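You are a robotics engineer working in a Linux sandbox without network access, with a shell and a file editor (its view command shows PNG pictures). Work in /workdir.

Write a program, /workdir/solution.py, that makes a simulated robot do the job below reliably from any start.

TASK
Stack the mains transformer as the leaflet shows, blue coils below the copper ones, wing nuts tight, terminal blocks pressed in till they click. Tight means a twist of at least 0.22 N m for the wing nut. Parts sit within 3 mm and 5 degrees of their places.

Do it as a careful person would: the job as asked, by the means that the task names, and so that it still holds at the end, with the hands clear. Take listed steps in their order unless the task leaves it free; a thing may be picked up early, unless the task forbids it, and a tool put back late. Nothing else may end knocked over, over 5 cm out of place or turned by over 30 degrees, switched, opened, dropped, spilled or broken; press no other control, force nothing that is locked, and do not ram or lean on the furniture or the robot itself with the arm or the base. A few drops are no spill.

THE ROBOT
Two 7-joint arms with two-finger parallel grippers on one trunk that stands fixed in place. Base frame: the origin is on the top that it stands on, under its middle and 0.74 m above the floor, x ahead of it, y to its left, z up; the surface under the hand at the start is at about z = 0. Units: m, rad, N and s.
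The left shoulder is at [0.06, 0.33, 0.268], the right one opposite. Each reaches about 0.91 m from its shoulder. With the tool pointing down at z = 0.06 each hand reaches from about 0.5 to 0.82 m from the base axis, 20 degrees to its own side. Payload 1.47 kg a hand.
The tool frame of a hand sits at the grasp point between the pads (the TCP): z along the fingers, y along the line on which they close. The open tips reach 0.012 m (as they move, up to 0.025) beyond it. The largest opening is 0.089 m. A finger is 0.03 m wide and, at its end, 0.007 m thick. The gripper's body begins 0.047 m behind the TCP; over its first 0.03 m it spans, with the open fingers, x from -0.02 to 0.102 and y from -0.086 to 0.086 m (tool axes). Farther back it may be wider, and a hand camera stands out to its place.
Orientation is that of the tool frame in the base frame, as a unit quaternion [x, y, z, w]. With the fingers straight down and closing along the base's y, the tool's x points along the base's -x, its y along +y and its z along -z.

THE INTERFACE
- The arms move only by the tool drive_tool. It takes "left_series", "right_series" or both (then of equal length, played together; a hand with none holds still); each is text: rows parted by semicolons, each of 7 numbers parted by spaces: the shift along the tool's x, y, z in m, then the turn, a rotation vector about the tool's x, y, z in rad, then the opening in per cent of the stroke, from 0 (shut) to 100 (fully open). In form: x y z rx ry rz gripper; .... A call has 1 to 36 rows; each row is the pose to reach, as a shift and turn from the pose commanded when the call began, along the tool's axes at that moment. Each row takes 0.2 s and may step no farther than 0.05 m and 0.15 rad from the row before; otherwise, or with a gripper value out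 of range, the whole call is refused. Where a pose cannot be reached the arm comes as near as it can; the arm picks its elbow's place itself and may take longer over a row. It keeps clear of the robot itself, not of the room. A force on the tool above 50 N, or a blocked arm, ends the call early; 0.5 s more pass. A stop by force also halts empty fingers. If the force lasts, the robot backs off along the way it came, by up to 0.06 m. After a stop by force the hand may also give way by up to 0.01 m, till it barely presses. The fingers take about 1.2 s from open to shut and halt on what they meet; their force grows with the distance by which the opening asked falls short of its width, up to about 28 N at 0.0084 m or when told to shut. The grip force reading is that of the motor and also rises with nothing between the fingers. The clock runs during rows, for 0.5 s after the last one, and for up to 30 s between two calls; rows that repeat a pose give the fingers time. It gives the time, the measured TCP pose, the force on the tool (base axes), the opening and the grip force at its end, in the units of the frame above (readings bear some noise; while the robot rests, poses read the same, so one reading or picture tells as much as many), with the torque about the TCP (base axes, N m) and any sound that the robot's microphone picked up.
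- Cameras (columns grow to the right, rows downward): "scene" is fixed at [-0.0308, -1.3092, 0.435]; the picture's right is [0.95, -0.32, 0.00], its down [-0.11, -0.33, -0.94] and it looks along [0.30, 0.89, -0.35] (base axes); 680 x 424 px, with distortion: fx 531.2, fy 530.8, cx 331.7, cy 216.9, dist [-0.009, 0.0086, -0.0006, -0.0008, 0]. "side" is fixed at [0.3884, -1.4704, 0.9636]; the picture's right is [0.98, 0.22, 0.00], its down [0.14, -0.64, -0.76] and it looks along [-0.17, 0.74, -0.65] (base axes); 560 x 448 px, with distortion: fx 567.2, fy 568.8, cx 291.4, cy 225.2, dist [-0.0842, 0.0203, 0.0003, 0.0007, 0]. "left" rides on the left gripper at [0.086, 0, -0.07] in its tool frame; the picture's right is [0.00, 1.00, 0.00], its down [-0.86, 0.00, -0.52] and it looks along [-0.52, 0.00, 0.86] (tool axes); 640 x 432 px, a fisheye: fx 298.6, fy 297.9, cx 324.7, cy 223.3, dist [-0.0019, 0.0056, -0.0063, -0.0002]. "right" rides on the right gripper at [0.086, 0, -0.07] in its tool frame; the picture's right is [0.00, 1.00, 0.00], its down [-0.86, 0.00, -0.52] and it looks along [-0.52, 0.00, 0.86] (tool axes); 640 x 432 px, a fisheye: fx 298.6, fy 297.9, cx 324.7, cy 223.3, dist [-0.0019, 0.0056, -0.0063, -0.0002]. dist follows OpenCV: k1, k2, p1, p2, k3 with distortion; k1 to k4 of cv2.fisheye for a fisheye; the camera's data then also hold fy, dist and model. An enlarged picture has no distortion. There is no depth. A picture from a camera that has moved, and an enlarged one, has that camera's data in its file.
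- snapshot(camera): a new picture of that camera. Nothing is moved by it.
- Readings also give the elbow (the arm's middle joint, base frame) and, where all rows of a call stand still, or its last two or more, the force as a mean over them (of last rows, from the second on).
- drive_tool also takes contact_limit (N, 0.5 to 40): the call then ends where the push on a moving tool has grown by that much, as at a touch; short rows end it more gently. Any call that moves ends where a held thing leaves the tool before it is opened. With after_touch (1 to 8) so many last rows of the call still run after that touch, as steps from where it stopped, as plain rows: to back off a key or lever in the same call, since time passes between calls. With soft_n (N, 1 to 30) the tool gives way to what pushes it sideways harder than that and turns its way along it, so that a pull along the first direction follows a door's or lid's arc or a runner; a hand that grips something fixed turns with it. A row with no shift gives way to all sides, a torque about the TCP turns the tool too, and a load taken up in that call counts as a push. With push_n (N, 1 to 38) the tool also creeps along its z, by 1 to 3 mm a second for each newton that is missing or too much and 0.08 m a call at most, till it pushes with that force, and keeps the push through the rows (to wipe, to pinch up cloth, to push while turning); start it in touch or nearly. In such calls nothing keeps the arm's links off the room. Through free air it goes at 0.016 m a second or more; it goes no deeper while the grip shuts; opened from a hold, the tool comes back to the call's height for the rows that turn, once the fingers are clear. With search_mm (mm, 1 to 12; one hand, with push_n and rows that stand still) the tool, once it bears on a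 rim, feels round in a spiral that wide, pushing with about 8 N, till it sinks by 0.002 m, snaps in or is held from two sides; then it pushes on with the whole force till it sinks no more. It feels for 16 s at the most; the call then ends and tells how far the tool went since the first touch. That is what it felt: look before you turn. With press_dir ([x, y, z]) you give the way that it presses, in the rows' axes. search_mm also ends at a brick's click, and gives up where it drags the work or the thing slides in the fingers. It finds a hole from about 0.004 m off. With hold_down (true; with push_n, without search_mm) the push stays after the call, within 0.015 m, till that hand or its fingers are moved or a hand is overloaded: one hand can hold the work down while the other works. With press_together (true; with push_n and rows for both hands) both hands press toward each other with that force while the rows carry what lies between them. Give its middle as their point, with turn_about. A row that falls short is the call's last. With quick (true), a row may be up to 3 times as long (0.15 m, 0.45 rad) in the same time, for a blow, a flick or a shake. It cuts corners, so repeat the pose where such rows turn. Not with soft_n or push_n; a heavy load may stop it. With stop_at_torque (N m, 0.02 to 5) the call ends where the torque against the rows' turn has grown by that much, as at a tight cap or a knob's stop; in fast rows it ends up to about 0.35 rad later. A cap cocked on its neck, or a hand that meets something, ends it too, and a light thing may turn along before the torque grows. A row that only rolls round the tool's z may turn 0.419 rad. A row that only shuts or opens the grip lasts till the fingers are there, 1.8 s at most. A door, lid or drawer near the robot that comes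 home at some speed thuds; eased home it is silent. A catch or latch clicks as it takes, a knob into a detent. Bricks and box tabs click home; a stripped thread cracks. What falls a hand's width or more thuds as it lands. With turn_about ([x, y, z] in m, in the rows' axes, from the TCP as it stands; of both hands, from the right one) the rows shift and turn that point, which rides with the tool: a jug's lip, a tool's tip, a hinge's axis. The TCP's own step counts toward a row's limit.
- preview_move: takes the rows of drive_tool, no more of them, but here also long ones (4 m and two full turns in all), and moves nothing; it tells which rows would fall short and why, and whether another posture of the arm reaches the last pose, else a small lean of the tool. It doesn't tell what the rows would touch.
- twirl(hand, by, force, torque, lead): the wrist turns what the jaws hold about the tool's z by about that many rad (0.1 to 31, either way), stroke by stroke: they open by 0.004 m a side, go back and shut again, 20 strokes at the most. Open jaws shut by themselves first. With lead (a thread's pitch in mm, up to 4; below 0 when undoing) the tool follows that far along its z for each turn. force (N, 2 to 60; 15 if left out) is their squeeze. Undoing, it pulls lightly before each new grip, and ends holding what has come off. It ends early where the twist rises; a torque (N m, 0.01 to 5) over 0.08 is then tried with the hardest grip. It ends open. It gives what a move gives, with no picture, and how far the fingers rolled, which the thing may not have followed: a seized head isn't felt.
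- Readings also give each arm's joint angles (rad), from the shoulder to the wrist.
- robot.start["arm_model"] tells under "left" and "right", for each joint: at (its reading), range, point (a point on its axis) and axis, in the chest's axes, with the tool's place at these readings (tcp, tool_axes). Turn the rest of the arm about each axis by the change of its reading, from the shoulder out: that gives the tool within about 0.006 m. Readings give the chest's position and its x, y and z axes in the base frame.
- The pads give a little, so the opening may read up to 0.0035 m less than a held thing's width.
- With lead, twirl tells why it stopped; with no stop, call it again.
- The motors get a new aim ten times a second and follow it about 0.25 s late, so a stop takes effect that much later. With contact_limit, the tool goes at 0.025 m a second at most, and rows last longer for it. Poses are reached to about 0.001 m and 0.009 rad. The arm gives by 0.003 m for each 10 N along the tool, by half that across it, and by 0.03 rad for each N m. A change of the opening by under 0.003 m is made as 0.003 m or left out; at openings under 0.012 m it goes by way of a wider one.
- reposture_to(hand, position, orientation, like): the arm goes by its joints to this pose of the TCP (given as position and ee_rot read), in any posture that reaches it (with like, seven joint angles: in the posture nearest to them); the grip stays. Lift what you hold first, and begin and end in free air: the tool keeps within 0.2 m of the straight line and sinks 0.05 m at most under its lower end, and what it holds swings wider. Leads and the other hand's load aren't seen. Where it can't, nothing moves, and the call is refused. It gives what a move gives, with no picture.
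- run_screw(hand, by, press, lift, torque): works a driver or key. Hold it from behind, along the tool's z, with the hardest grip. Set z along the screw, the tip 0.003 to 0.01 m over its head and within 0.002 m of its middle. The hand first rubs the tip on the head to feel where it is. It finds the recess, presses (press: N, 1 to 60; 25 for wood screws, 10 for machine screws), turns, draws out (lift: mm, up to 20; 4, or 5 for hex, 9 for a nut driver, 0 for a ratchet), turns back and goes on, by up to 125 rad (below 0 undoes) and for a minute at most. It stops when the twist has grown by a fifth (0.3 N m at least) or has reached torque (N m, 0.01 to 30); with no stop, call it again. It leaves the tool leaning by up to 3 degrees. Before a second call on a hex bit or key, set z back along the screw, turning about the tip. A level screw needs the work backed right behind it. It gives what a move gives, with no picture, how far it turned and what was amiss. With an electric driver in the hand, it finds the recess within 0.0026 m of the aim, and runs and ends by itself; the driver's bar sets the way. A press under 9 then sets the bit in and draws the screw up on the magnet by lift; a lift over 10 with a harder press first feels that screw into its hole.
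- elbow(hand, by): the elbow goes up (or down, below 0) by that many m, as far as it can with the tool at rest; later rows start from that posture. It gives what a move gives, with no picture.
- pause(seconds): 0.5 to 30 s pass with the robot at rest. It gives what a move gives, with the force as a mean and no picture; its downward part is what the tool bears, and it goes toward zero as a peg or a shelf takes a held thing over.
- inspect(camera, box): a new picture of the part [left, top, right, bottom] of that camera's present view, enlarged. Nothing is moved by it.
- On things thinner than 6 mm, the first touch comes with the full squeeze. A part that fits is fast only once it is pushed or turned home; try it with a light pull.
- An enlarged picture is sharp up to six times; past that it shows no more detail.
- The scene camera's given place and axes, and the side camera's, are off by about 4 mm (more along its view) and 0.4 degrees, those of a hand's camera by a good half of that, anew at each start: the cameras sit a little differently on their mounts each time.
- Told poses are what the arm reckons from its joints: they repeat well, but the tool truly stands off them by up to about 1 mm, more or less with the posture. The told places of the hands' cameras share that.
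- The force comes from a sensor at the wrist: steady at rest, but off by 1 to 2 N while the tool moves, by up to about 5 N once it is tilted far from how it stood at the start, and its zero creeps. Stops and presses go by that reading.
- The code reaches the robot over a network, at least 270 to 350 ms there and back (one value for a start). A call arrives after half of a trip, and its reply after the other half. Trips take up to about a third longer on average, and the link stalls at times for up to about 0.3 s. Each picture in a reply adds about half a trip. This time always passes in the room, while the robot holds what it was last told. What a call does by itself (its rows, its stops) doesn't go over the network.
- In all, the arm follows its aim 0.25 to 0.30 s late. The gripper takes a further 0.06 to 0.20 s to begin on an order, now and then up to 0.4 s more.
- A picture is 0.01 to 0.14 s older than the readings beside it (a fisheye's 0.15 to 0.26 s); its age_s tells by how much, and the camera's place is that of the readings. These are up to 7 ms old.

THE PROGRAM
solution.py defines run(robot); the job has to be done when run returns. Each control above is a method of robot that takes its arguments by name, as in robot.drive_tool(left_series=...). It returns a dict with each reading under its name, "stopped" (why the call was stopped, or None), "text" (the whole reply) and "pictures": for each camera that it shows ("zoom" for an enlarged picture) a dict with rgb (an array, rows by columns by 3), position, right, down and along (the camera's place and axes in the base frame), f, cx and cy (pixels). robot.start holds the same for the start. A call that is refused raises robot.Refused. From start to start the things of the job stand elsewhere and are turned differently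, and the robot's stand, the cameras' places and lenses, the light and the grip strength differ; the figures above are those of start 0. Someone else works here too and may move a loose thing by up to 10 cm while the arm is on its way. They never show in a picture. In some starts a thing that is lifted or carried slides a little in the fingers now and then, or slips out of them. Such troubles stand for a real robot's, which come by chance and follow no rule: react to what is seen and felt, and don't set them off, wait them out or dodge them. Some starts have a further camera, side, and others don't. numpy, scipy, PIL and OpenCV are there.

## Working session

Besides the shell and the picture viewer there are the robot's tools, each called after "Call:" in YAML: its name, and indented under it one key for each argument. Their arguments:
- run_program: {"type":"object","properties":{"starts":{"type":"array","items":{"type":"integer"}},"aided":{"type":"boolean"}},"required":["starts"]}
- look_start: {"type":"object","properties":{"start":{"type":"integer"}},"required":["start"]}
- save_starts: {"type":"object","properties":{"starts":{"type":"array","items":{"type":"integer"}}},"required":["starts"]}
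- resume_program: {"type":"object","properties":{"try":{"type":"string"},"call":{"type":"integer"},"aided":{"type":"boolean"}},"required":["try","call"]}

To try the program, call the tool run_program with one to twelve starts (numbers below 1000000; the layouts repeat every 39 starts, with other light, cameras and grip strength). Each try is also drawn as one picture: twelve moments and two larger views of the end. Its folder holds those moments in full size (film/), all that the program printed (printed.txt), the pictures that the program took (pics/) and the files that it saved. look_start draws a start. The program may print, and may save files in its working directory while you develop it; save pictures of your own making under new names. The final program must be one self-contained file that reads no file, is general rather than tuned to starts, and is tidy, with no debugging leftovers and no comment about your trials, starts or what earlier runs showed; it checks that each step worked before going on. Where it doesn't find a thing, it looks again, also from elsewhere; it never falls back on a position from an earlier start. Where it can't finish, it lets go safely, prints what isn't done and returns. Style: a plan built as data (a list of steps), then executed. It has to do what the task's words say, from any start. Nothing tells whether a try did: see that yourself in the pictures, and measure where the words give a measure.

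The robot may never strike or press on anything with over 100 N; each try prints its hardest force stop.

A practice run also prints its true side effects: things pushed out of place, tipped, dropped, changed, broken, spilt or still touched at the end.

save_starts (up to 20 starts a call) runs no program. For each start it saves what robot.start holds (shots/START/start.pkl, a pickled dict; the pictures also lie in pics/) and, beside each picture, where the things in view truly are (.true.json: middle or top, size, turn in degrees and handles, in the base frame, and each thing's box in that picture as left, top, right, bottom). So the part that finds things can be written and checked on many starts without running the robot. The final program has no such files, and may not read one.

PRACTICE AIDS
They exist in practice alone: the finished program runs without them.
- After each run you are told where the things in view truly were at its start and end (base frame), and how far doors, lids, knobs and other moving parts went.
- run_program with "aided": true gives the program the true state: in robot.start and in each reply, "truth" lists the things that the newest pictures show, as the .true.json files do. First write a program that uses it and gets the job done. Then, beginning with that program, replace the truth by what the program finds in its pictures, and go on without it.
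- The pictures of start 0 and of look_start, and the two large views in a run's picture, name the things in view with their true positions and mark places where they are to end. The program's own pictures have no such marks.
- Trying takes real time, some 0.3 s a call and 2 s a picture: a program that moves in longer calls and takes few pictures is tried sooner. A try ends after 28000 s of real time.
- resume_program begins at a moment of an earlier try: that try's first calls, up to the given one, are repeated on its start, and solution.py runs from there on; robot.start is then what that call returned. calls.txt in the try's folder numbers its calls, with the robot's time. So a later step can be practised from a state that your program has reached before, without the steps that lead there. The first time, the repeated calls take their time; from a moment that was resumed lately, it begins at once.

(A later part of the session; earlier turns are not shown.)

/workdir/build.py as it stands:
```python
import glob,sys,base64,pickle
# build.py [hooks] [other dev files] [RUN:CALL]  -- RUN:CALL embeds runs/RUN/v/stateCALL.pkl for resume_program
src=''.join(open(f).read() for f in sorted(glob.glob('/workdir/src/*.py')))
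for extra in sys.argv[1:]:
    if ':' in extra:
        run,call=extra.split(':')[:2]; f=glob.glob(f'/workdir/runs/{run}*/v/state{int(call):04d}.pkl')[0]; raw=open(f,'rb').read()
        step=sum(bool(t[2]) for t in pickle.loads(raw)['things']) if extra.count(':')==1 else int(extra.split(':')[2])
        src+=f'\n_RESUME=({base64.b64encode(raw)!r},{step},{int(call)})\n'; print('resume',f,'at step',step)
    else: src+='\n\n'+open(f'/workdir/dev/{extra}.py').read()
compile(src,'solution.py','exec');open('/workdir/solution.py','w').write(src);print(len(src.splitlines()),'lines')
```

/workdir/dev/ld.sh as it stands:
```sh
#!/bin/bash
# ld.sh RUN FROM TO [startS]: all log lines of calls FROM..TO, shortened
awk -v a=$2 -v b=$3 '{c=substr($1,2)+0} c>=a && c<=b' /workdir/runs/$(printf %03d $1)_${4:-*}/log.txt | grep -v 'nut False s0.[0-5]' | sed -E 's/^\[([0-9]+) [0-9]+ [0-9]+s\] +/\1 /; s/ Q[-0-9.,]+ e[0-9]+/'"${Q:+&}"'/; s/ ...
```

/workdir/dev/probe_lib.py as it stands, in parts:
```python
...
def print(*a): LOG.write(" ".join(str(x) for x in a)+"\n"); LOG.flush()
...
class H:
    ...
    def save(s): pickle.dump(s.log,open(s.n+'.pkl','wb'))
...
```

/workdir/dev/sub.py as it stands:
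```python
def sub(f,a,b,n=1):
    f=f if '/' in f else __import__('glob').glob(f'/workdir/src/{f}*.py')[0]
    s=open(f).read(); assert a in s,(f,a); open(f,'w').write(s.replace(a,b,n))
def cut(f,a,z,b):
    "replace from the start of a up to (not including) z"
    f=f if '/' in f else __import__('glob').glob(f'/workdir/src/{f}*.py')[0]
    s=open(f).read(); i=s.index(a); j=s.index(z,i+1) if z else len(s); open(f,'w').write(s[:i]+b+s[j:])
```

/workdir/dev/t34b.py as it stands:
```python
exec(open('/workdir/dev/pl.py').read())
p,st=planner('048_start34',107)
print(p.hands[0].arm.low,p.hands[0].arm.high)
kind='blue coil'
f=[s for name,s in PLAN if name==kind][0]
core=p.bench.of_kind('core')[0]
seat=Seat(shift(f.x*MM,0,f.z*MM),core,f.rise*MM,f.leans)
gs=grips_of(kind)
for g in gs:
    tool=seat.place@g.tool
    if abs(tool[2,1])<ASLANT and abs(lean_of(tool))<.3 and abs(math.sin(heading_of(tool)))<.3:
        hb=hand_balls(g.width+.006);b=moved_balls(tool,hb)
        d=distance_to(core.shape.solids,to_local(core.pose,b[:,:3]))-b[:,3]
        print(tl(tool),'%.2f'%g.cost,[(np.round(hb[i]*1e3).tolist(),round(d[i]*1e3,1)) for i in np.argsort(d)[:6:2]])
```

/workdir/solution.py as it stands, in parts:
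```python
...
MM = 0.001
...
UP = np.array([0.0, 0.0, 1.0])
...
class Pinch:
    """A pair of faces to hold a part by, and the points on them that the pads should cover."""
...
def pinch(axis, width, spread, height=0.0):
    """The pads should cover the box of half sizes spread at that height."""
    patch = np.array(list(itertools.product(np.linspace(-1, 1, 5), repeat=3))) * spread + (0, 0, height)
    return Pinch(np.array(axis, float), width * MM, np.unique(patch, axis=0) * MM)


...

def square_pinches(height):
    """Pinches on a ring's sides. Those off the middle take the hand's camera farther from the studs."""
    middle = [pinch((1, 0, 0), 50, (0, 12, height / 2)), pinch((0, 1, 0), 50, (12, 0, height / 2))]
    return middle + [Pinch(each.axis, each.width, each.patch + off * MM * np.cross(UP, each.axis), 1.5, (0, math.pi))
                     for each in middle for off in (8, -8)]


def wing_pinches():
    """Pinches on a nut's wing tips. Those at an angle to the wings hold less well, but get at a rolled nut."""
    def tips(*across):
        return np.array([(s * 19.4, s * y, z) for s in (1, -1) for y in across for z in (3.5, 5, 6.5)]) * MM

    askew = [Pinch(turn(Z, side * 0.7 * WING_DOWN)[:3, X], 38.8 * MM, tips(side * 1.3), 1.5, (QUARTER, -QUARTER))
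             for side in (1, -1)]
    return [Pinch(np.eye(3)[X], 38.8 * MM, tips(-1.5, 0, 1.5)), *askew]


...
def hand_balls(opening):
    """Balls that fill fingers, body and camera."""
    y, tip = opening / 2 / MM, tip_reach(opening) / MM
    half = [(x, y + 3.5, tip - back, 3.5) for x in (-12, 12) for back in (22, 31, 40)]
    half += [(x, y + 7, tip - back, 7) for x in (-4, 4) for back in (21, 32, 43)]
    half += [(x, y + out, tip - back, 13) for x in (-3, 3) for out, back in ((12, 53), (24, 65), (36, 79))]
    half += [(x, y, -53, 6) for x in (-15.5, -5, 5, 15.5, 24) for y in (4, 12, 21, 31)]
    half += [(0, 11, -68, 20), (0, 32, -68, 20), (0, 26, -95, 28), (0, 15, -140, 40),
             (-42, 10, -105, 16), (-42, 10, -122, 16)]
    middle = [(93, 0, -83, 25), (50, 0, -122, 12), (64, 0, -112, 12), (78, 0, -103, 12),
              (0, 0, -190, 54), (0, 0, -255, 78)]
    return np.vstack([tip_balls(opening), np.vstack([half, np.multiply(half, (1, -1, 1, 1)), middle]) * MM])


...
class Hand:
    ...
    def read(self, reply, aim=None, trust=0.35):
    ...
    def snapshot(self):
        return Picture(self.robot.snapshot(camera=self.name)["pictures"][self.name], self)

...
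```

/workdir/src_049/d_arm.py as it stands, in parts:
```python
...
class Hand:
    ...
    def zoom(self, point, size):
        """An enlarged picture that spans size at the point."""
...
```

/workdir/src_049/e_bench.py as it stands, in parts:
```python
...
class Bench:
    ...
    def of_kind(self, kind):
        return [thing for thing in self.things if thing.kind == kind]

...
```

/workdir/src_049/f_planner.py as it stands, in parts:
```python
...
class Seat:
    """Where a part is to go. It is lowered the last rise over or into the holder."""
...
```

```bash
cd /workdir; grep -n "LEG" runs/049_start73/log.txt | cut -c1-175 | head -14; W=200 Q=1 bash dev/ld.sh 49 104 165 start73 | grep -v "measure#" | head -60
```

```text
36:[49 118 369s] LEG spacer (214.1 -178.1 20.0 y53.9 t0.0) right w50 (227.9 -188.1 42.7 h144 l45) -> (335.5 -377.6 59.7 h79 l45) last 1.2s
61:[79 211 403s] LEG spacer (263.7 -110.9 20.0 y53.5 t0.0) right w50 (263.7 -110.9 40.6 h53 l0) -> (413.0 -375.7 57.5 h-11 l0) last 0.1s
84:[106 263 431s] LEG blue coil (529.8 -3.4 14.0 y73.7 t0.0) right w50 (527.5 -11.1 23.6 h74 l0) -> (330.2 -359.5 63.4 h-11 l-0) last 1.5s
124:[154 351 484s] LEG blue coil (360.4 -208.0 14.0 y30.2 t0.0) right w50 (353.5 -212.0 23.6 h30 l-0) -> (330.2 -359.4 63.4 h-11 l-0) last 3.2s
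163:[201 435 534s] LEG blue coil (360.4 -208.6 14.0 y30.1 t0.0) right w50 (353.4 -212.6 23.6 h30 l-0) -> (330.1 -359.4 63.7 h-11 l-0) last 1.6s
203:[249 521 586s] LEG blue coil (361.0 -207.8 14.0 y30.0 t0.0) right w50 (354.0 -211.8 23.6 h30 l0) -> (330.2 -359.5 63.4 h-11 l-0) last 2.0s
242:[296 607 642s] LEG blue coil (360.7 -208.0 14.0 y30.0 t0.0) right w50 (353.8 -212.0 23.6 h30 l-0) -> (330.3 -359.7 63.6 h-11 l-0) last 2.5s
282:[344 695 702s] LEG blue coil (360.5 -207.9 14.0 y30.2 t0.0) right w50 (353.6 -212.0 23.6 h30 l0) -> (330.3 -359.6 63.6 h-11 l-0) last 8.1s
321:[391 782 759s] LEG blue coil (360.5 -207.6 14.0 y29.9 t0.0) right w50 (353.6 -211.6 23.6 h30 l0) -> (330.0 -359.5 63.5 h-11 l-0) last 5.9s
361:[439 870 814s] LEG blue coil (360.3 -207.7 14.0 y30.1 t0.0) right w50 (353.4 -211.7 23.6 h30 l-0) -> (330.2 -359.5 63.4 h-11 l-0) last 6.1s
401:[487 959 866s] LEG blue coil (360.5 -207.4 14.0 y30.1 t0.0) right w50 (353.6 -211.4 23.6 h30 l-0) -> (330.1 -359.5 63.5 h-11 l-0) last 3.7s
441:[535 1047 922s] LEG blue coil (360.2 -207.5 14.0 y30.2 t0.0) right w50 (353.3 -211.6 23.7 h30 l-0) -> (330.3 -359.6 63.6 h-11 l-0) last 5.9s
480:[582 1135 977s] LEG blue coil (359.8 -208.2 14.0 y29.9 t0.0) right w50 (352.8 -212.2 23.6 h30 l-0) -> (330.0 -359.5 63.4 h-11 l-0) last 2.7s
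520:[630 1223 1028s] LEG blue coil (360.2 -208.2 14.0 y30.0 t0.0) right w50 (353.3 -212.2 23.7 h30 l-0) -> (330.2 -359.5 63.4 h-11 l-0) last 3.5s
104 . r 4  (413.2 -376.0 161.7 h-11 l-0) op 56.4 g0 F [0.0, 0.4, -0.7] Tz -0.01 Q-0.3,-0.3,0.1,2.5,0.1,0.9,0.0 e56  
105 . r 2  (413.3 -376.0 161.6 h-11 l-0) op 74.5 g0 F [0.0, 0.4, -0.7] Tz -0.01 Q-0.3,-0.3,0.1,2.5,0.1,0.9,0.0 e56  
106 LEG blue coil (529.8 -3.4 14.0 y73.7 t0.0) right w50 (527.5 -11.1 23.6 h74 l0) -> (330.2 -359.5 63.4 h-11 l-0) last 1.5s
108 . r 8  (292.1 -398.0 189.1 h-11 l-0) op 74.5 g0 F [0.2, 0.1, -0.4] Tz -0.01 Q-0.3,-0.8,0.0,2.8,0.0,1.1,-0.1 e51  
111 . r 7  (309.3 -309.5 190.1 h-11 l-0) op 74.5 g0 F [0.1, 0.1, 0.1] Tz 0.0 Q-0.2,-0.8,0.2,2.8,0.2,1.1,0.1 e51  
114 . r 25  (527.3 -10.3 94.4 h74 l-0) op 62.4 g0 F [-0.1, 0.5, 0.0] Tz 0.0 Q0.2,0.5,0.5,1.8,-0.3,0.9,-0.5 e50  
116 . r 2  (527.5 -12.2 68.5 h74 l-0) op 62.4 g0 F [-0.1, 0.1, 0.0] Tz 0.0 Q0.2,0.6,0.5,1.8,-0.3,0.8,-0.5 e49  
117 . r 15 {'cl': 3} (527.4 -11.5 27.7 h74 l-0) op 62.4 g0 F [-0.2, 0.2, 0.0] Tz 0.0 Q0.2,0.6,0.4,1.8,-0.4,0.8,-0.4 e47  
118 . r 18 {'cl': 2} (527.7 -12.0 20.4 h74 l-0) op 62.4 g0 F [-0.3, 0.2, 0.6] Tz -0.01 Q0.2,0.7,0.4,1.8,-0.4,0.7,-0.4 e47 stop 18 (right)
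119 . r 2  (528.2 -10.9 22.8 h74 l0) op 50.0 g28 F [-1.2, 0.6, 4.0] Tz 0.0 Q0.2,0.7,0.4,1.8,-0.4,0.7,-0.4 e47  
120 . r 2  (527.4 -12.3 60.4 h74 l0) op 50.0 g28 F [-0.1, 0.4, -1.6] Tz 0.0 Q0.2,0.6,0.5,1.8,-0.3,0.8,-0.5 e49  
122 . r 22  (331.6 -360.2 136.7 h-11 l-0) op 50.0 g28 F [-0.3, 0.3, -1.1] Tz -0.01 Q-0.3,-0.6,0.2,2.8,0.1,0.9,-0.0 e54  
123 LOAD#13 blue coil held s0.98 [0.2  0.09 0.09] [ 0.01 -0.03  0.02]
125 . r 19 {'cl': 6} (331.8 -359.5 119.6 h-11 l-0) op 50.0 g28 F [-0.3, 0.5, -1.4] Tz -0.01 Q-0.3,-0.5,0.2,2.9,0.1,0.8,-0.0 e55  
126 . r 14 {'cl': 7} (331.6 -359.6 68.0 h-11 l-0) op 50.0 g28 F [-0.5, 0.1, 0.1] Tz 0.0 Q-0.3,-0.4,0.2,2.9,0.1,0.6,-0.0 e56  
127 . r 8 {'cl': 3} (331.5 -359.6 68.0 h-11 l-0) op 50.0 g28 F [-0.6, 0.2, 0.1] Tz 0.0 Q-0.3,-0.4,0.2,2.9,0.1,0.6,-0.0 e56 stop 4 (right)
128 . r 8 {'cl': 3} (331.5 -359.6 68.0 h-11 l-0) op 50.0 g28 F [-0.4, 0.3, 0.0] Tz -0.01 Q-0.3,-0.4,0.2,2.9,0.1,0.6,-0.0 e56 stop 4 (right)
129 . r 4  (331.4 -359.6 160.7 h-11 l-0) op 50.0 g28 F [0.1, 0.2, -1.0] Tz -0.02 Q-0.3,-0.6,0.2,2.8,0.1,1.0,-0.0 e53  
131 . r 5  (292.3 -398.0 189.5 h-11 l-0) op 50.0 g28 F [-0.1, 0.4, -1.4] Tz -0.01 Q-0.3,-0.8,0.0,2.8,0.0,1.1,-0.1 e51  
134 . r 7  (309.9 -309.5 190.0 h-11 l-0) op 50.0 g28 F [0.2, 0.1, -1.2] Tz -0.01 Q-0.2,-0.8,0.2,2.8,0.2,1.1,0.1 e51  
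137 . r 8  (331.0 -359.0 137.9 h-11 l-0) op 50.0 g28 F [0.0, 0.2, -1.4] Tz 0.0 Q-0.3,-0.6,0.2,2.8,0.1,0.9,-0.0 e54  
138 LOAD#16 blue coil held s0.95 [0.22 0.05 0.11] [ 0.01 -0.02  0.07]
140 . r 20 {'cl': 6} (330.6 -359.8 119.4 h-11 l-0) op 50.0 g28 F [0.1, 0.1, -1.3] Tz 0.0 Q-0.3,-0.5,0.2,2.9,0.1,0.8,-0.0 e55  
141 . r 14 {'cl': 7} (330.7 -359.7 68.1 h-11 l-0) op 50.0 g28 F [-1.1, -0.1, 0.0] Tz 0.02 Q-0.3,-0.4,0.2,2.9,0.1,0.6,-0.0 e56  
142 . r 8 {'cl': 3} (330.7 -359.8 68.1 h-11 l-0) op 50.0 g28 F [-0.8, 0.2, 0.0] Tz 0.01 Q-0.3,-0.4,0.2,2.9,0.1,0.6,-0.0 e56 stop 3 (right)
143 . r 8 {'cl': 3} (330.7 -359.8 68.1 h-11 l-0) op 50.0 g27 F [-0.9, 0.2, 0.1] Tz 0.02 Q-0.3,-0.4,0.2,2.9,0.1,0.6,-0.0 e56 stop 4 (right)
144 . r 4  (330.7 -359.8 160.6 h-11 l-0) op 50.0 g28 F [0.1, 0.2, -1.2] Tz -0.01 Q-0.3,-0.6,0.1,2.8,0.1,1.0,-0.0 e54  
144 > put
146 . r 9  (353.9 -211.8 58.8 h30 l0) op 50.0 g28 F [-0.1, 0.3, -1.4] Tz -0.01 Q0.1,-0.2,0.4,2.8,0.1,0.5,-0.2 e56  
147 LOAD#18 blue coil held s0.85 [-0.04  0.41 -0.07] [ 0.08 -0.16  0.07]
148 . r 9 {'cl': 7} (353.9 -211.8 27.3 h30 l0) op 50.0 g28 F [0.0, 0.0, -1.5] Tz 0.0 Q0.0,-0.0,0.4,2.8,0.1,0.4,-0.2 e56  
149 . r 8 {'cl': 3} (354.2 -211.6 23.2 h30 l0) op 50.0 g28 F [0.6, 0.3, -0.7] Tz 0.02 Q0.0,-0.0,0.4,2.8,0.0,0.4,-0.2 e56 stop 8 (right)
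150 . r 3 {'cl': 3} (354.1 -211.7 23.2 h30 l0) op 50.0 g28 F [0.3, 0.1, 0.0] Tz 0.01 Q0.0,-0.0,0.4,2.8,0.0,0.4,-0.2 e56 stop 3 (right)
151 . r 2  (354.1 -211.7 23.1 h30 l0) op 56.4 g0 F [0.0, 0.0, -0.1] Tz 0.0 Q0.0,-0.0,0.4,2.8,0.0,0.4,-0.2 e56  
152 . r 2  (353.9 -211.3 58.0 h30 l0) op 56.4 g0 F [0.0, 0.0, -0.4] Tz -0.01 Q0.1,-0.2,0.3,2.8,0.1,0.5,-0.2 e56  
153 . r 2  (354.1 -211.3 57.9 h30 l0) op 74.5 g0 F [0.1, 0.1, -0.4] Tz -0.01 Q0.1,-0.2,0.3,2.8,0.1,0.5,-0.2 e56  
154 LEG blue coil (360.4 -208.0 14.0 y30.2 t0.0) right w50 (353.5 -212.0 23.6 h30 l-0) -> (330.2 -359.4 63.4 h-11 l-0) last 3.2s
156 . r 13  (292.8 -398.3 189.8 h-11 l-1) op 74.5 g0 F [0.2, 0.3, -0.2] Tz -0.01 Q-0.3,-0.8,0.0,2.8,0.0,1.2,-0.1 e51  
159 . r 7  (308.8 -308.9 189.2 h-11 l0) op 74.5 g0 F [-0.1, 0.3, -0.1] Tz 0.0 Q-0.2,-0.8,0.2,2.8,0.2,1.1,0.1 e51  
162 . r 11  (353.9 -212.0 94.4 h30 l0) op 62.4 g0 F [-0.2, 0.1, 0.0] Tz 0.0 Q0.1,-0.3,0.3,2.8,0.2,0.7,-0.3 e56  
164 . r 2  (353.7 -212.7 68.7 h30 l0) op 62.4 g0 F [0.0, 0.0, -0.3] Tz -0.01 Q0.1,-0.2,0.3,2.8,0.1,0.6,-0.2 e56  
165 . r 15 {'cl': 3} (353.2 -212.3 28.2 h30 l-0) op 62.4 g0 F [0.0, 0.2, -0.4] Tz 0.0 Q0.0,-0.0,0.4,2.8,0.0,0.4,-0.2 e56  
```

```bash
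cd /workdir; ls runs/049_start73 | head; sed -n 124,130p runs/049_start73/calls.txt | cut -c1-400; cat dev/hooks.py | head -60; grep -n "def hand_solids" -A16 src/*.py
```

```text
calls.txt
film
film.png
log.txt
pics
printed.txt
solution.py
v
124 297.5 s inspect
125 302.7 s drive_tool
126 306.4 s drive_tool
127 308.0 s drive_tool
128 309.6 s drive_tool
129 311.3 s drive_tool
130 311.7 s preview_move
# ---- dev hooks
import time as _time, pickle as _pickle, traceback as _tb, os as _os
_LOG=open('log.txt','w'); _T0=_time.time(); _ST={'calls':0,'clock':0,'n':0,'truth':None}
np.set_printoptions(suppress=True,precision=2,linewidth=200)
_os.makedirs('v',exist_ok=True)
def log(*a):
    _LOG.write('[%d %.0f %.0fs] '%(_ST['calls'],_ST['clock'],_time.time()-_T0)+' '.join(str(x) for x in a)+'\n');_LOG.flush()
def _d(T):
    return '(%.1f %.1f %.1f y%.1f t%.1f)'%(*(T[:3,3]*1e3),math.degrees(math.atan2(T[1,0],T[0,0])),math.degrees(math.acos(min(1,np.abs(T[2,:3]).max()))))
def _tool(T):
    return '(%.1f %.1f %.1f h%.0f l%.0f)'%(*(T[:3,3]*1e3),math.degrees(math.atan2(T[0,1],-T[1,1])),math.degrees(lean_of(T)))
class _Robot:
    def __init__(s,r): s._r=r; s.start=r.start; s.Refused=r.Refused
    def __getattr__(s,n):
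        f=getattr(s._r,n)
        def g(**k):
            _ST['calls']+=1
            try: r=f(**k)
            except s._r.Refused as e:
                log('REFUSED',n,e);raise
            _ST['clock']=r.get('clock',_ST['clock'])
            if 'truth' in r and r['truth']: _ST['truth']=r['truth']
            if n=='preview_move':
                if 'fall short' in r['text']: log('  preview:',r['text'][:40]+' ... '+r['text'][-170:].replace('\n',' '))
            elif n not in('inspect','snapshot'):
                h=k.get('hand') or ('left' if 'left_series' in k else 'right')
                T=make_pose(Rotation.from_quat(r[h+'_ee_rot']).as_matrix(),r[h+'_position'])
                opt={a:b for a,b in k.items() if 'series' not in a and a not in('like','orientation','position')}
                rows=k[h+'_series'].count(';')+1 if h+'_series' in k else ''
                ex={a:b for a,b in r.items() if a not in s.start and 'joints allow' not in a and a!='truth' and 'mean force' not in a and not a.startswith('stopped')}
                log('   .',n[:5],h[0],rows,opt or '',_tool(T),'op %.1f'%(r[h+'_opening']*1e3),'g%.0f'%r[h+'_gripper_force'],'F',r[h+'_ft_force'],'Tz',r[h+'_wrist_torque'][2],'Q'+','.join('%.1f'%q for q in r[h+'_joint angles'])+' e%.0f'%(r[h+'_elbow'][2]*100),(r['stopped'] or '').replace('the force on the tool changed by as much as was asked; the commanded pose now lies on the row','contact').replace(' hand)',')')[:110],ex or '')
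            return r
        return g
def _wrap(cls,name,before=None,after=None):
    f=getattr(cls,name,None)
    if f is None: return
    def g(*a,**k):
        c=before(*a,**k) if before else None
        try: r=f(*a,**k)
        except Trouble as e:
            if not hasattr(e,'seen'): e.seen=1; log('TROUBLE in',name,':',e)
            raise
        if after: after(r,c,*a,**k)
        return r
    setattr(cls,name,g)
def _draw(pic,thing,pose,others):
    im=(255*(pic.image/255)**.8).astype(np.uint8).copy()
    e=pic.visible_edges(thing.shape,pose,others)
    for u in pic.project(to_world(pose,e[:,:3])): cv2.circle(im,(int(u[0]*16),int(u[1]*16)),20,(255,0,255),-1,cv2.LINE_AA,4)
    return im
def _keep(pic):
    ok,jpg=cv2.imencode('.jpg',pic.data['rgb'],[1,95])
    return dict({k:v for k,v in pic.data.items() if k!='rgb'},jpg=jpg,tool=pic.tool,opening=pic.opening,mount=pic.hand.mount_error,in_hand=pic.hand.in_hand)
def _measured(r,c,w,thing,pictures,*a,**k):
    _ST['n']+=1;n=_ST['n'];others=w.bench.besides(thing)
    D=thing.pose[:3,3]-c[:3,3]
    log('  measure#%d'%n,thing.kind,r,'s%.2f'%thing.score,_d(thing.pose),'moved',D*1e3,'%.1fdeg'%math.degrees(angle_between(c,thing.pose)))
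    _pickle.dump(dict(kind=thing.kind,before=c,after=thing.pose,args=a,kw=k,pics=[_keep(p) for p in pictures],others=[(t.kind,t.pose) for t in others],load=[i for i,t in enumerate(others) if t is pictures[0].hand.load]),open('v/%03d.pkl'%n,'wb'))
_wrap(Worker,'measure',lambda w,t,*a,**k:t.pose,_measured)
_fit_load=fit_load
src/b_shapes.py:363:def hand_solids(opening):
src/b_shapes.py-364-    """Fingers and body in the tool frame, as far as they hide things from the hand's camera."""
src/b_shapes.py-365-    y, z = opening / 2 / MM, tip_reach(opening) / MM + 4
src/b_shapes.py-366-    solids, link = [box(0, 0, -95, 42, 108, 110)], max(y - 8, min(y, 8))
src/b_shapes.py-367-    for s in (1, -1):
src/b_shapes.py-368-        solids += [box(0, s * (y + 3.5), z - 23.5, 32, 7, 47), box(0, s * (y + 7), z - 36, 22, 14, 38),
src/b_shapes.py-369-                   box(0, s * (link + 22), z - 70, 30, 44, 56)]
src/b_shapes.py-370-    return np.array(solids)
src/b_shapes.py-371-
src/b_shapes.py-372-
```

```bash
cd /workdir; ls runs/049_start73/film runs/049_start73/pics | head -40
```

```text
runs/049_start73/film:
00_0s.png
01_72s.png
02_149s.png
03_234s.png
04_371s.png
05_575s.png
06_790s.png
07_1026s.png
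08_1265s.png
09_1559s.png
10_1918s.png
11_2361s.png

runs/049_start73/pics:
000_left.json
000_left.png
000_right.json
000_right.png
000_scene.json
000_scene.png
000_side.json
000_side.png
007_left.json
007_left.png
011_left.json
011_left.png
017_right.json
017_right.png
020_right.json
020_right.png
024_right.json
024_right.png
028_right.json
028_right.png
034_zoom.json
034_zoom.png
038_zoom.json
038_zoom.png
042_zoom.json
```

```bash
cd /workdir; cat > dev/probe.py <<'E'
import numpy as np, math
from scipy.spatial.transform import Rotation as R
from PIL import Image
def run(robot):
    st={'r':robot.start}
    def pose():
        r=st['r'];T=np.eye(4);T[:3,:3]=R.from_quat(r['right_ee_rot']).as_matrix();T[:3,3]=r['right_position'];return T
    def tool(p,h):
        c,s=math.cos(h),math.sin(h);T=np.eye(4);T[:3,:3]=np.array([[c,s,0],[s,-c,0],[0,0,-1]]).T;T[:3,3]=p;return T
    def go(T,step=.04,**k):
        D=np.linalg.inv(pose())@T;v=np.r_[D[:3,3],R.from_matrix(D[:3,:3]).as_rotvec()]
        n=max(2,int(np.ceil(max(np.linalg.norm(v[:3])/step,np.linalg.norm(v[3:])/.13))))
        st['r']=robot.drive_tool(right_series=';'.join(' '.join('%.5f'%x for x in (*(v*i/n),40)) for i in range(1,n+1)),**k);return st['r']
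    def show(tag):
        r=st['r'];print(tag,np.round(np.array(r['right_position'])*1e3,1),r['right_ft_force'],r['right_wrist_torque'],str(r['stopped'])[:25])
    print(np.round(pose(),2));show('start')
    T=pose();T[2,3]-=.0015;go(T);show('pressed')
    for cam in('scene','side'):
        p=robot.snapshot(camera=cam)['pictures'][cam];d=np.array([.375,-.368,.14])-p['position'];z=d@p['along']
        u,v=p['cx']+p['f']*(d@p['right'])/z,p['cy']+p['f']*(d@p['down'])/z
        robot.inspect(camera=cam,box=[int(u-75),int(v-55),int(u+75),int(v+55)])
    T=pose();T[2,3]=.19;go(T);show('free')
    a=math.radians(-11);stud=np.array([.3755,-.3683])+.081*np.array([math.cos(a),math.sin(a)])
    for h,pts in((79,[(x,y) for y in(0,.012) for x in(-.056,-.05,-.044,-.038,-.032,-.027)]),(-11,[]),(-101,[(x,y) for y in(0,.012) for x in(.128,.122,.116,.11,.104,.098,.09)])):
        h=math.radians(h);ex,ey=np.array([math.cos(h),math.sin(h)]),np.array([math.sin(h),-math.cos(h)])
        if not pts: T=pose();T[2,3]=.2;go(T);go(tool((.42,-.3,.2),h));continue
        for i,(x,y) in enumerate(pts):
            p=stud-x*ex-y*ey
            if i==0: go(tool((*p,.2),h))
            go(tool((*p,.1),h));go(tool((*p,.1),h))
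            go(tool((*p,.05),h),.002,contact_limit=2.5)
            Tn=pose();loc=np.linalg.inv(Tn)@np.r_[stud,.15,1];print(round(x*1e3),round(y*1e3),'stud top in tool',np.round(loc[:3]*1e3,1),'hit' if st['r']['stopped'] else 'free')
            T=pose();T[2,3]=.1;go(T)
    T=pose();T[2,3]=.2;go(T)
E
cp dev/probe.py solution.py; grep -n "def tool_pose" -A8 src/a_geometry.py
```

```text
143:def tool_pose(position, heading, lean=0.0):
144-    """Fingers down with the camera toward heading; a lean above 0 raises the camera's side."""
145-    return shift(*position) @ turn(Z, heading) @ turn(X, math.pi) @ turn(Y, lean)
146-
147-
```

Call:
resume_program:
  try: "049_start73"
  call: 128

```text
start 73: the program ran to its end; ended at 550 s after 115 calls; force stops 0; side effects: tx primary1 is still touched; picture: runs/050_start73/film.png
truly, at the start (base frame, m): transformer core middle [0.376, -0.368, 0.075], turned -11.0 degrees; iron yoke middle [0.477, -0.197, 0.012], turned 69.0 degrees; clamp bar middle [0.225, -0.35, 0.016], turned -90.0 degrees; fibre spacer middle [0.195, -0.062, 0.02], turned -126.0 degrees; primary coil middle [0.158, 0.04, 0.014], turned 60.0 degrees; fibre spacer middle [0.145, -0.129, 0.02], turned -126.0 degrees; secondary coil middle [0.306, -0.739, 0.014], turned 30.0 degrees; stud sleeve middle [0.369, -0.523, 0.057], turned -85.0 degrees; steel washer middle [0.239, -0.534, 0.02], turned -85.0 degrees; fibre spacer middle [0.263, -0.111, 0.02], turned -126.0 degrees; primary coil middle [0.529, -0.004, 0.014], turned -106.0 degrees; fibre spacer middle [0.213, -0.179, 0.02], turned -126.0 degrees; secondary coil middle [0.464, -0.57, 0.014], turned 156.0 degrees; stud sleeve middle [0.379, -0.642, 0.057], turned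 -85.0 degrees; steel washer middle [0.25, -0.653, 0.02], turned -85.0 degrees; wing nut middle [0.203, -0.787, 0.008], turned 166.0 degrees
truly, at the end (base frame, m): transformer core middle [0.376, -0.369, 0.075], turned -11.0 degrees; iron yoke middle [0.477, -0.197, 0.012], turned 69.0 degrees; clamp bar middle [0.225, -0.35, 0.016], turned -90.0 degrees; fibre spacer middle [0.195, -0.062, 0.02], turned -126.0 degrees; primary coil middle [0.158, 0.04, 0.014], turned 60.0 degrees; fibre spacer middle [0.145, -0.129, 0.02], turned -126.0 degrees; secondary coil middle [0.306, -0.739, 0.014], turned 30.0 degrees; stud sleeve middle [0.369, -0.523, 0.057], turned -85.0 degrees; steel washer middle [0.239, -0.534, 0.02], turned -85.0 degrees; fibre spacer middle [0.413, -0.376, 0.037], turned 169.0 degrees; primary coil middle [0.484, -0.305, 0.191], turned 79.0 degrees; fibre spacer middle [0.339, -0.361, 0.037], turned 169.0 degrees; secondary coil middle [0.464, -0.57, 0.014], turned 156.0 degrees; stud sleeve middle [0.379, -0.642, 0.057], turned -85.0 degrees; steel washer middle [0.25, -0.653, 0.02], turned -85.0 degrees; wing nut middle [0.203, -0.787, 0.008], turned 166.0 degrees
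[[ 0.98 -0.19 -0.    0.33]
 [-0.19 -0.98  0.   -0.36]
 [-0.   -0.   -1.    0.07]
 [ 0.    0.    0.    1.  ]]
start [ 331.4 -359.7   68. ] [-0.4, 0.3, 0.0] [-0.04, 0.04, -0.01] stopped in row 4 (right h
pressed [ 331.5 -359.7   68. ] [-1.4, 0.3, 2.7] [-0.01, 0.06, 0.0] None
free [ 330.4 -359.2  188.1] [-0.1, -0.3, -1.3] [0.04, 0.02, -0.02] None
-56 0 stud top in tool [-55.6  -0.2 -81.9] hit
-50 0 stud top in tool [-49.9  -0.2 -81.7] hit
-44 0 stud top in tool [-43.4   0.  -81.6] hit
-38 0 stud top in tool [-38.8  -0.6 -81.6] hit
-32 0 stud top in tool [-32.1  -0.6 -81.9] hit
-27 0 stud top in tool [-27.1  -0.6 -67.9] hit
-56 12 stud top in tool [-55.6  12.2 -81.8] hit
-50 12 stud top in tool [-49.4  11.8 -81.7] hit
-44 12 stud top in tool [-44.1  12.7 -81.8] hit
-38 12 stud top in tool [-38.1  11.9 -81.7] hit
-32 12 stud top in tool [-32.   12.  -81.8] hit
-27 12 stud top in tool [-28.5  11.2 -52.6] hit
128 0 stud top in tool [ 127.6   -0.2 -100. ] free
122 0 stud top in tool [ 122.2   -1.5 -100.3] free
116 0 stud top in tool [ 115.6    0.7 -100.4] free
110 0 stud top in tool [110.1  -0.6 -84.8] hit
104 0 stud top in tool [105.6  -0.5 -78.6] hit
98 0 stud top in tool [ 98.2   0.7 -65.9] hit
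90 0 stud top in tool [ 89.9  -0.3 -66.5] hit
128 12 stud top in tool [ 127.7   11.5 -100. ] free
122 12 stud top in tool [122.5  11.2 -99.5] free
116 12 stud top in tool [ 116.    12.4 -100. ] free
110 12 stud top in tool [110.9  11.5 -86.6] hit
104 12 stud top in tool [104.3  11.8 -75.9] hit
98 12 stud top in tool [ 99.1  12.9 -67.3] hit
90 12 stud top in tool [ 88.9  12.  -67.3] hit
```

```bash
cd /workdir; ls runs/050_start73/pics | grep png; python3 - <<'E'
from PIL import Image;import glob
fs=sorted(glob.glob('/workdir/runs/050_start73/pics/*zoom.png'))[-2:]
ims=[Image.open(f) for f in fs];W=sum(i.width for i in ims);o=Image.new('RGB',(W,max(i.height for i in ims)));x=0
for i in ims:o.paste(i,(x,0));x+=i.width
o.save('/workdir/pics/probe.png');print(o.size)
E
```

```text
159_scene.png
160_zoom.png
161_side.png
162_zoom.png
(1240, 445)
```

View /workdir/pics/probe.png

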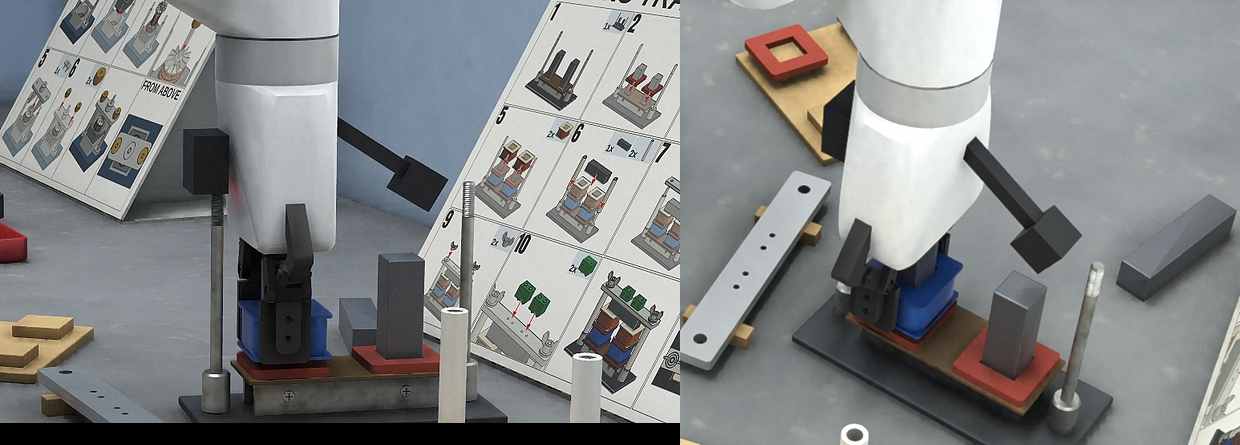

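```bash
cd /workdir; python3 - <<'E'
exec(open('/workdir/dev/sub.py').read())
sub('d','''    half += [(0, 11, -68, 20), (0, 32, -68, 20), (0, 26, -95, 28), (0, 15, -140, 40),
             (-42, 10, -105, 16), (-42, 10, -122, 16)]
''','''    half += [(x, y, -87, 5.5) for x in (-33, -42, -51) for y in (5, 16)]
    half += [(0, 11, -68, 20), (0, 32, -68, 20), (0, 26, -95, 28), (0, 15, -140, 40),
             (-42, 10, -101, 16), (-42, 10, -120, 16)]
''')
cut('b','''def square_pinches(height):''','''def wing_pinches''','''def square_pinches(height):
    """Pinches on a ring's sides. Shallow ones off the middle leave the hand more room between the studs."""
    deep = [pinch((1, 0, 0), 50, (0, 12, height / 2)), pinch((0, 1, 0), 50, (12, 0, height / 2))]
    return deep + [Pinch(each.axis, 50 * MM, each.patch * (1, 1, 0) + off * np.cross(UP, each.axis), 1.5, (0, math.pi))
                   for each in deep for off in (8 * MM, -8 * MM)]


''')
E
python3 build.py; python3 dev/t34b.py | cut -c1-200 | tail -5;  python3 dev/scan.py 0 0; (OMP_NUM_THREADS=1 timeout 500 python3 dev/scan.py 1 60 > /tmp/s1.txt & OMP_NUM_THREADS=1 timeout 500 python3 dev/scan.py 2 60 > /tmp/s2.txt; wait); cat /tmp/s1.txt /tmp/s2.txt | grep -v "\[\]"; cat /tmp/s1.txt /tmp/s2.txt | wc -l; awk 'length>120' solution.py
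```

```text
2513 lines
(341.1 -362.0 66.7 h169 l15) 0.60 [([93.0, 0.0, -83.0, 25.0], np.float64(2.7)), ([-14.0, -29.0, 21.0, 1.0], np.float64(8.3)), ([-7.0, -29.0, 21.0, 1.0], np.float64(10.2))]
(345.5 -362.8 73.1 h-11 l-0) 1.50 [([93.0, 0.0, -83.0, 25.0], np.float64(-9.6)), ([-51.0, 5.0, -87.0, 6.0], np.float64(4.9)), ([-42.0, -5.0, -87.0, 6.0], np.float64(6.6))]
(345.5 -362.8 73.1 h169 l0) 1.50 [([93.0, 0.0, -83.0, 25.0], np.float64(13.5)), ([-3.0, 40.0, -31.0, 13.0], np.float64(15.0)), ([3.0, -40.0, -31.0, 13.0], np.float64(15.0))]
(329.8 -359.8 73.1 h-11 l-0) 1.50 [([-33.0, 5.0, -87.0, 6.0], np.float64(5.0)), ([93.0, 0.0, -83.0, 25.0], np.float64(5.7)), ([-42.0, 5.0, -87.0, 6.0], np.float64(5.9))]
(329.8 -359.8 73.1 h169 l0) 1.50 [([24.0, 4.0, -53.0, 6.0], np.float64(1.7)), ([24.0, 12.0, -53.0, 6.0], np.float64(6.3)), ([16.0, 4.0, -53.0, 6.0], np.float64(9.9))]
375 -368 h169 ['spa 3.6', 'spa 1.3', 'blu 1.6', 'blu 0.4', 'spa 0.8', 'spa 0.4', 'cop 0.2', 'cop 0.2', 'sle 1.1', 'sle 0.7', 'bar 0.1', 'was 0.6', 'was 0.4', 'turn 0.3', 'turn 0.2'] 6s
363 -377 h-11 ['spa 3.7'] 17s
347 -368 h-2 ['spa 3.7'] 64s
385 -431 h-10 ['spa 3.5'] 80s
335 -360 h-7 ['spa 3.7'] 45s
291 -302 h86 ['spa inf'] 54s
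380 -376 h-15 ['spa 3.6'] 65s
384 -310 h6 ['spa 3.6'] 70s
120
```

```bash
cd /workdir; cat build.py; ls runs/049_start73/v/state* | head -5; python3 build.py hooks few 049_start73:106
```

```text
import glob,sys,base64,pickle
# build.py [hooks] [other dev files] [RUN:CALL]  -- RUN:CALL embeds runs/RUN/v/stateCALL.pkl for resume_program
src=''.join(open(f).read() for f in sorted(glob.glob('/workdir/src/*.py')))
for extra in sys.argv[1:]:
    if ':' in extra:
        run,call=extra.split(':')[:2]; f=glob.glob(f'/workdir/runs/{run}*/v/state{int(call):04d}.pkl')[0]; raw=open(f,'rb').read()
        step=sum(bool(t[2]) for t in pickle.loads(raw)['things']) if extra.count(':')==1 else int(extra.split(':')[2])
        src+=f'\n_RESUME=({base64.b64encode(raw)!r},{step},{int(call)})\n'; print('resume',f,'at step',step)
    else: src+='\n\n'+open(f'/workdir/dev/{extra}.py').read()
compile(src,'solution.py','exec');open('/workdir/solution.py','w').write(src);print(len(src.splitlines()),'lines')
runs/049_start73/v/state0049.pkl
runs/049_start73/v/state0079.pkl
runs/049_start73/v/state0106.pkl
runs/049_start73/v/state0154.pkl
runs/049_start73/v/state0201.pkl
resume /workdir/runs/049_start73/v/state0106.pkl at step 2
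2639 lines
```

```bash
cd /workdir; cat dev/few.py; python3 build.py hooks 049_start73:106
```

```text
LEGS_A_PART=6
resume /workdir/runs/049_start73/v/state0106.pkl at step 2
2636 lines
```

Call:
resume_program:
  try: "049_start73"
  call: 106

```text
start 73: the program ran to its end; ended at 1870 s after 625 calls; force stops 0; side effects: none; picture: runs/051_start73/film.png
truly, at the start (base frame, m): transformer core middle [0.376, -0.368, 0.075], turned -11.0 degrees; iron yoke middle [0.477, -0.197, 0.012], turned 69.0 degrees; clamp bar middle [0.225, -0.35, 0.016], turned -90.0 degrees; fibre spacer middle [0.195, -0.062, 0.02], turned -126.0 degrees; primary coil middle [0.158, 0.04, 0.014], turned 60.0 degrees; fibre spacer middle [0.145, -0.129, 0.02], turned -126.0 degrees; secondary coil middle [0.306, -0.739, 0.014], turned 30.0 degrees; stud sleeve middle [0.369, -0.523, 0.057], turned -85.0 degrees; steel washer middle [0.239, -0.534, 0.02], turned -85.0 degrees; fibre spacer middle [0.263, -0.111, 0.02], turned -126.0 degrees; primary coil middle [0.529, -0.004, 0.014], turned -106.0 degrees; fibre spacer middle [0.213, -0.179, 0.02], turned -126.0 degrees; secondary coil middle [0.464, -0.57, 0.014], turned 156.0 degrees; stud sleeve middle [0.379, -0.642, 0.057], turned -85.0 degrees; steel washer middle [0.25, -0.653, 0.02], turned -85.0 degrees; wing nut middle [0.203, -0.787, 0.008], turned 166.0 degrees
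truly, at the end (base frame, m): transformer core middle [0.376, -0.368, 0.075], turned -11.0 degrees; iron yoke middle [0.375, -0.368, 0.116], turned -11.0 degrees; clamp bar middle [0.4, -0.209, 0.004], turned -30.0 degrees; fibre spacer middle [0.413, -0.375, 0.071], turned 169.0 degrees; primary coil middle [0.413, -0.375, 0.054], turned -11.0 degrees; fibre spacer middle [0.339, -0.361, 0.071], turned 169.0 degrees; secondary coil middle [0.413, -0.375, 0.088], turned 79.0 degrees; stud sleeve middle [0.296, -0.354, 0.081], turned -66.0 degrees; steel washer middle [0.239, -0.534, 0.02], turned -85.0 degrees; fibre spacer middle [0.413, -0.376, 0.037], turned 169.0 degrees; primary coil middle [0.339, -0.361, 0.054], turned 169.0 degrees; fibre spacer middle [0.339, -0.361, 0.037], turned 169.0 degrees; secondary coil middle [0.339, -0.361, 0.088], turned 169.0 degrees; stud sleeve middle [0.456, -0.383, 0.081], turned -51.0 degrees; steel washer middle [0.25, -0.653, 0.02], turned -85.0 degrees; wing nut middle [0.203, -0.787, 0.008], turned 166.0 degrees
resumed with ['4.35 times; it has an f, cx and cy of its own', 'arm_model', 'chest axes', 'chest position', 'clock', 'pictures', 'stopped', 'text'] ['zoom']
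Stopped: a spacer is nowhere to be seen. Not done: bar, washer, washer, nut, nut, tightening the nuts, terminal, terminal.
```

```bash
cd /workdir; grep -n "Seat(" dev/hooks.py | cut -c1-220; grep -E "LEG|TROUBLE|> seek|spacer (False|True)" runs/051_start73/log.txt | cut -c1-170 | head -40
```

```text
97:    for t,f in b.fitted.items(): b.fitted[t]=Seat(shift(z=t.level),b.things[1]) if f is True else Seat(f[0],b.of_kind(f[1])[0])
[108 0 85s] LEG blue coil (529.8 -3.4 14.0 y73.7 t0.0) right w50 (527.5 -11.1 33.4 h74 l0) -> (330.2 -359.5 73.1 h-11 l-0) last 0.7s
[134 315 111s] LEG blue coil (158.8 40.9 14.0 y60.2 t0.0) right w50 (158.8 40.9 23.6 h60 l-0) -> (412.6 -375.5 63.2 h-11 l-0) last 0.2s
[161 366 138s] LEG spacer (146.6 -128.1 20.0 y53.8 t0.0) left w50 (146.6 -128.1 38.4 h-36 l-0) -> (400.0 -128.1 21.4 h-60 l-0) stop 0.8s
[167 385 144s]   measure#11 spacer True s0.91 (145.4 -128.6 20.0 y53.5 t0.0) moved [-1.21 -0.54 -0.02] 0.2deg
[182 412 156s]   measure#13 spacer True s0.96 (400.3 -128.2 3.0 y30.3 t0.0) moved [ 0.26 -0.08 -0.02] 0.3deg
[182 412 156s] LEG spacer (400.3 -128.2 3.0 y30.3 t0.0) right w50 (400.3 -128.2 23.6 h30 l-0) -> (338.0 -361.0 91.1 h-11 l0) last 0.1s
[194 438 167s]   measure#15 spacer True s1.05 (400.4 -128.7 3.0 y30.4 t0.0) moved [ 0.1  -0.49  0.01] 0.1deg
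[211 474 187s]   measure#18 spacer True s0.96 (338.5 -361.5 70.9 y-11.2 t0.1) moved [ 0.6  -0.29 -0.  ] 0.1deg
[211 474 187s] LEG spacer (196.6 -60.3 20.0 y53.3 t0.0) right w50 (196.6 -60.3 38.4 h53 l-0) -> (412.5 -375.7 89.2 h-11 l-0) last 0.1s
[220 486 194s]   measure#20 spacer True s1.02 (195.4 -61.8 20.0 y53.6 t0.0) moved [-1.23 -1.52 -0.01] 0.3deg
[238 522 216s]   measure#23 spacer True s0.91 (413.4 -375.6 71.0 y-11.4 t0.0) moved [ 0.82 -0.01  0.  ] 0.4deg
[238 522 217s] LEG copper coil (464.9 -569.1 14.0 y65.8 t0.0) right w50 (464.9 -569.1 23.6 h-24 l0) -> (338.0 -361.1 97.7 h-11 l-0) last 0.3s
[264 569 245s] LEG copper coil (306.6 -738.0 14.0 y30.4 t0.0) right w50 (306.6 -738.0 23.6 h-60 l0) -> (412.9 -375.3 97.3 h-11 l-0) last 0.1s
[290 616 273s] LEG yoke (478.0 -196.8 12.0 y68.9 t0.0) right w24 (478.0 -196.8 26.7 h69 l-0) -> (375.4 -368.5 129.4 h-11 l0) last 0.3s
[314 659 301s] LEG sleeve (368.9 -521.3 57.0 y0.0 t0.0) right w15 (368.9 -521.3 110.8 h-30 l0) -> (296.0 -352.8 133.5 h-11 l-0) last 2.7s
[340 711 332s] LEG sleeve (379.9 -641.5 57.0 y0.0 t0.0) right w15 (379.9 -641.5 110.8 h-45 l-0) -> (454.7 -384.1 133.6 h-11 l-0) last 0.5s
[366 760 361s] LEG bar (225.3 -348.9 16.0 y89.7 t0.0) left w30 (225.4 -344.0 38.2 h-90 l15) -> (395.7 -205.7 26.2 h-30 l15) stop 0.9s
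[387 810 383s] LEG bar (400.3 -208.1 4.0 y150.0 t0.0) right w30 (400.2 -208.1 25.7 h-30 l0) -> (375.3 -368.3 153.0 h-11 l0) last 0.1s
[396 831 391s]   measure#53 spacer False s0.28 (338.2 -360.6 37.1 y-11.5 t0.0) moved [0. 0. 0.] 0.0deg
[396 831 391s]  > seek
[484 1165 629s] TROUBLE in swing : the left arm finds no way there
[495 1175 633s] TROUBLE in swing : the left arm finds no way there
[653 1641 918s] TROUBLE in swing : the left arm finds no way there
[729 1858 1037s] TROUBLE in seek : a spacer is nowhere to be seen
```

```bash
cd /workdir; python3 - <<'E'
exec(open('/workdir/dev/sub.py').read())
sub('/workdir/dev/hooks.py',"else Seat(f[0],b.of_kind(f[1])[0])","else Seat(f[0],b.of_kind(f[1])[0],.01*(t.kind!='yoke'))")
E
python3 build.py hooks; rm -rf src_052; cp -r src src_052
```

```text
2634 lines
```

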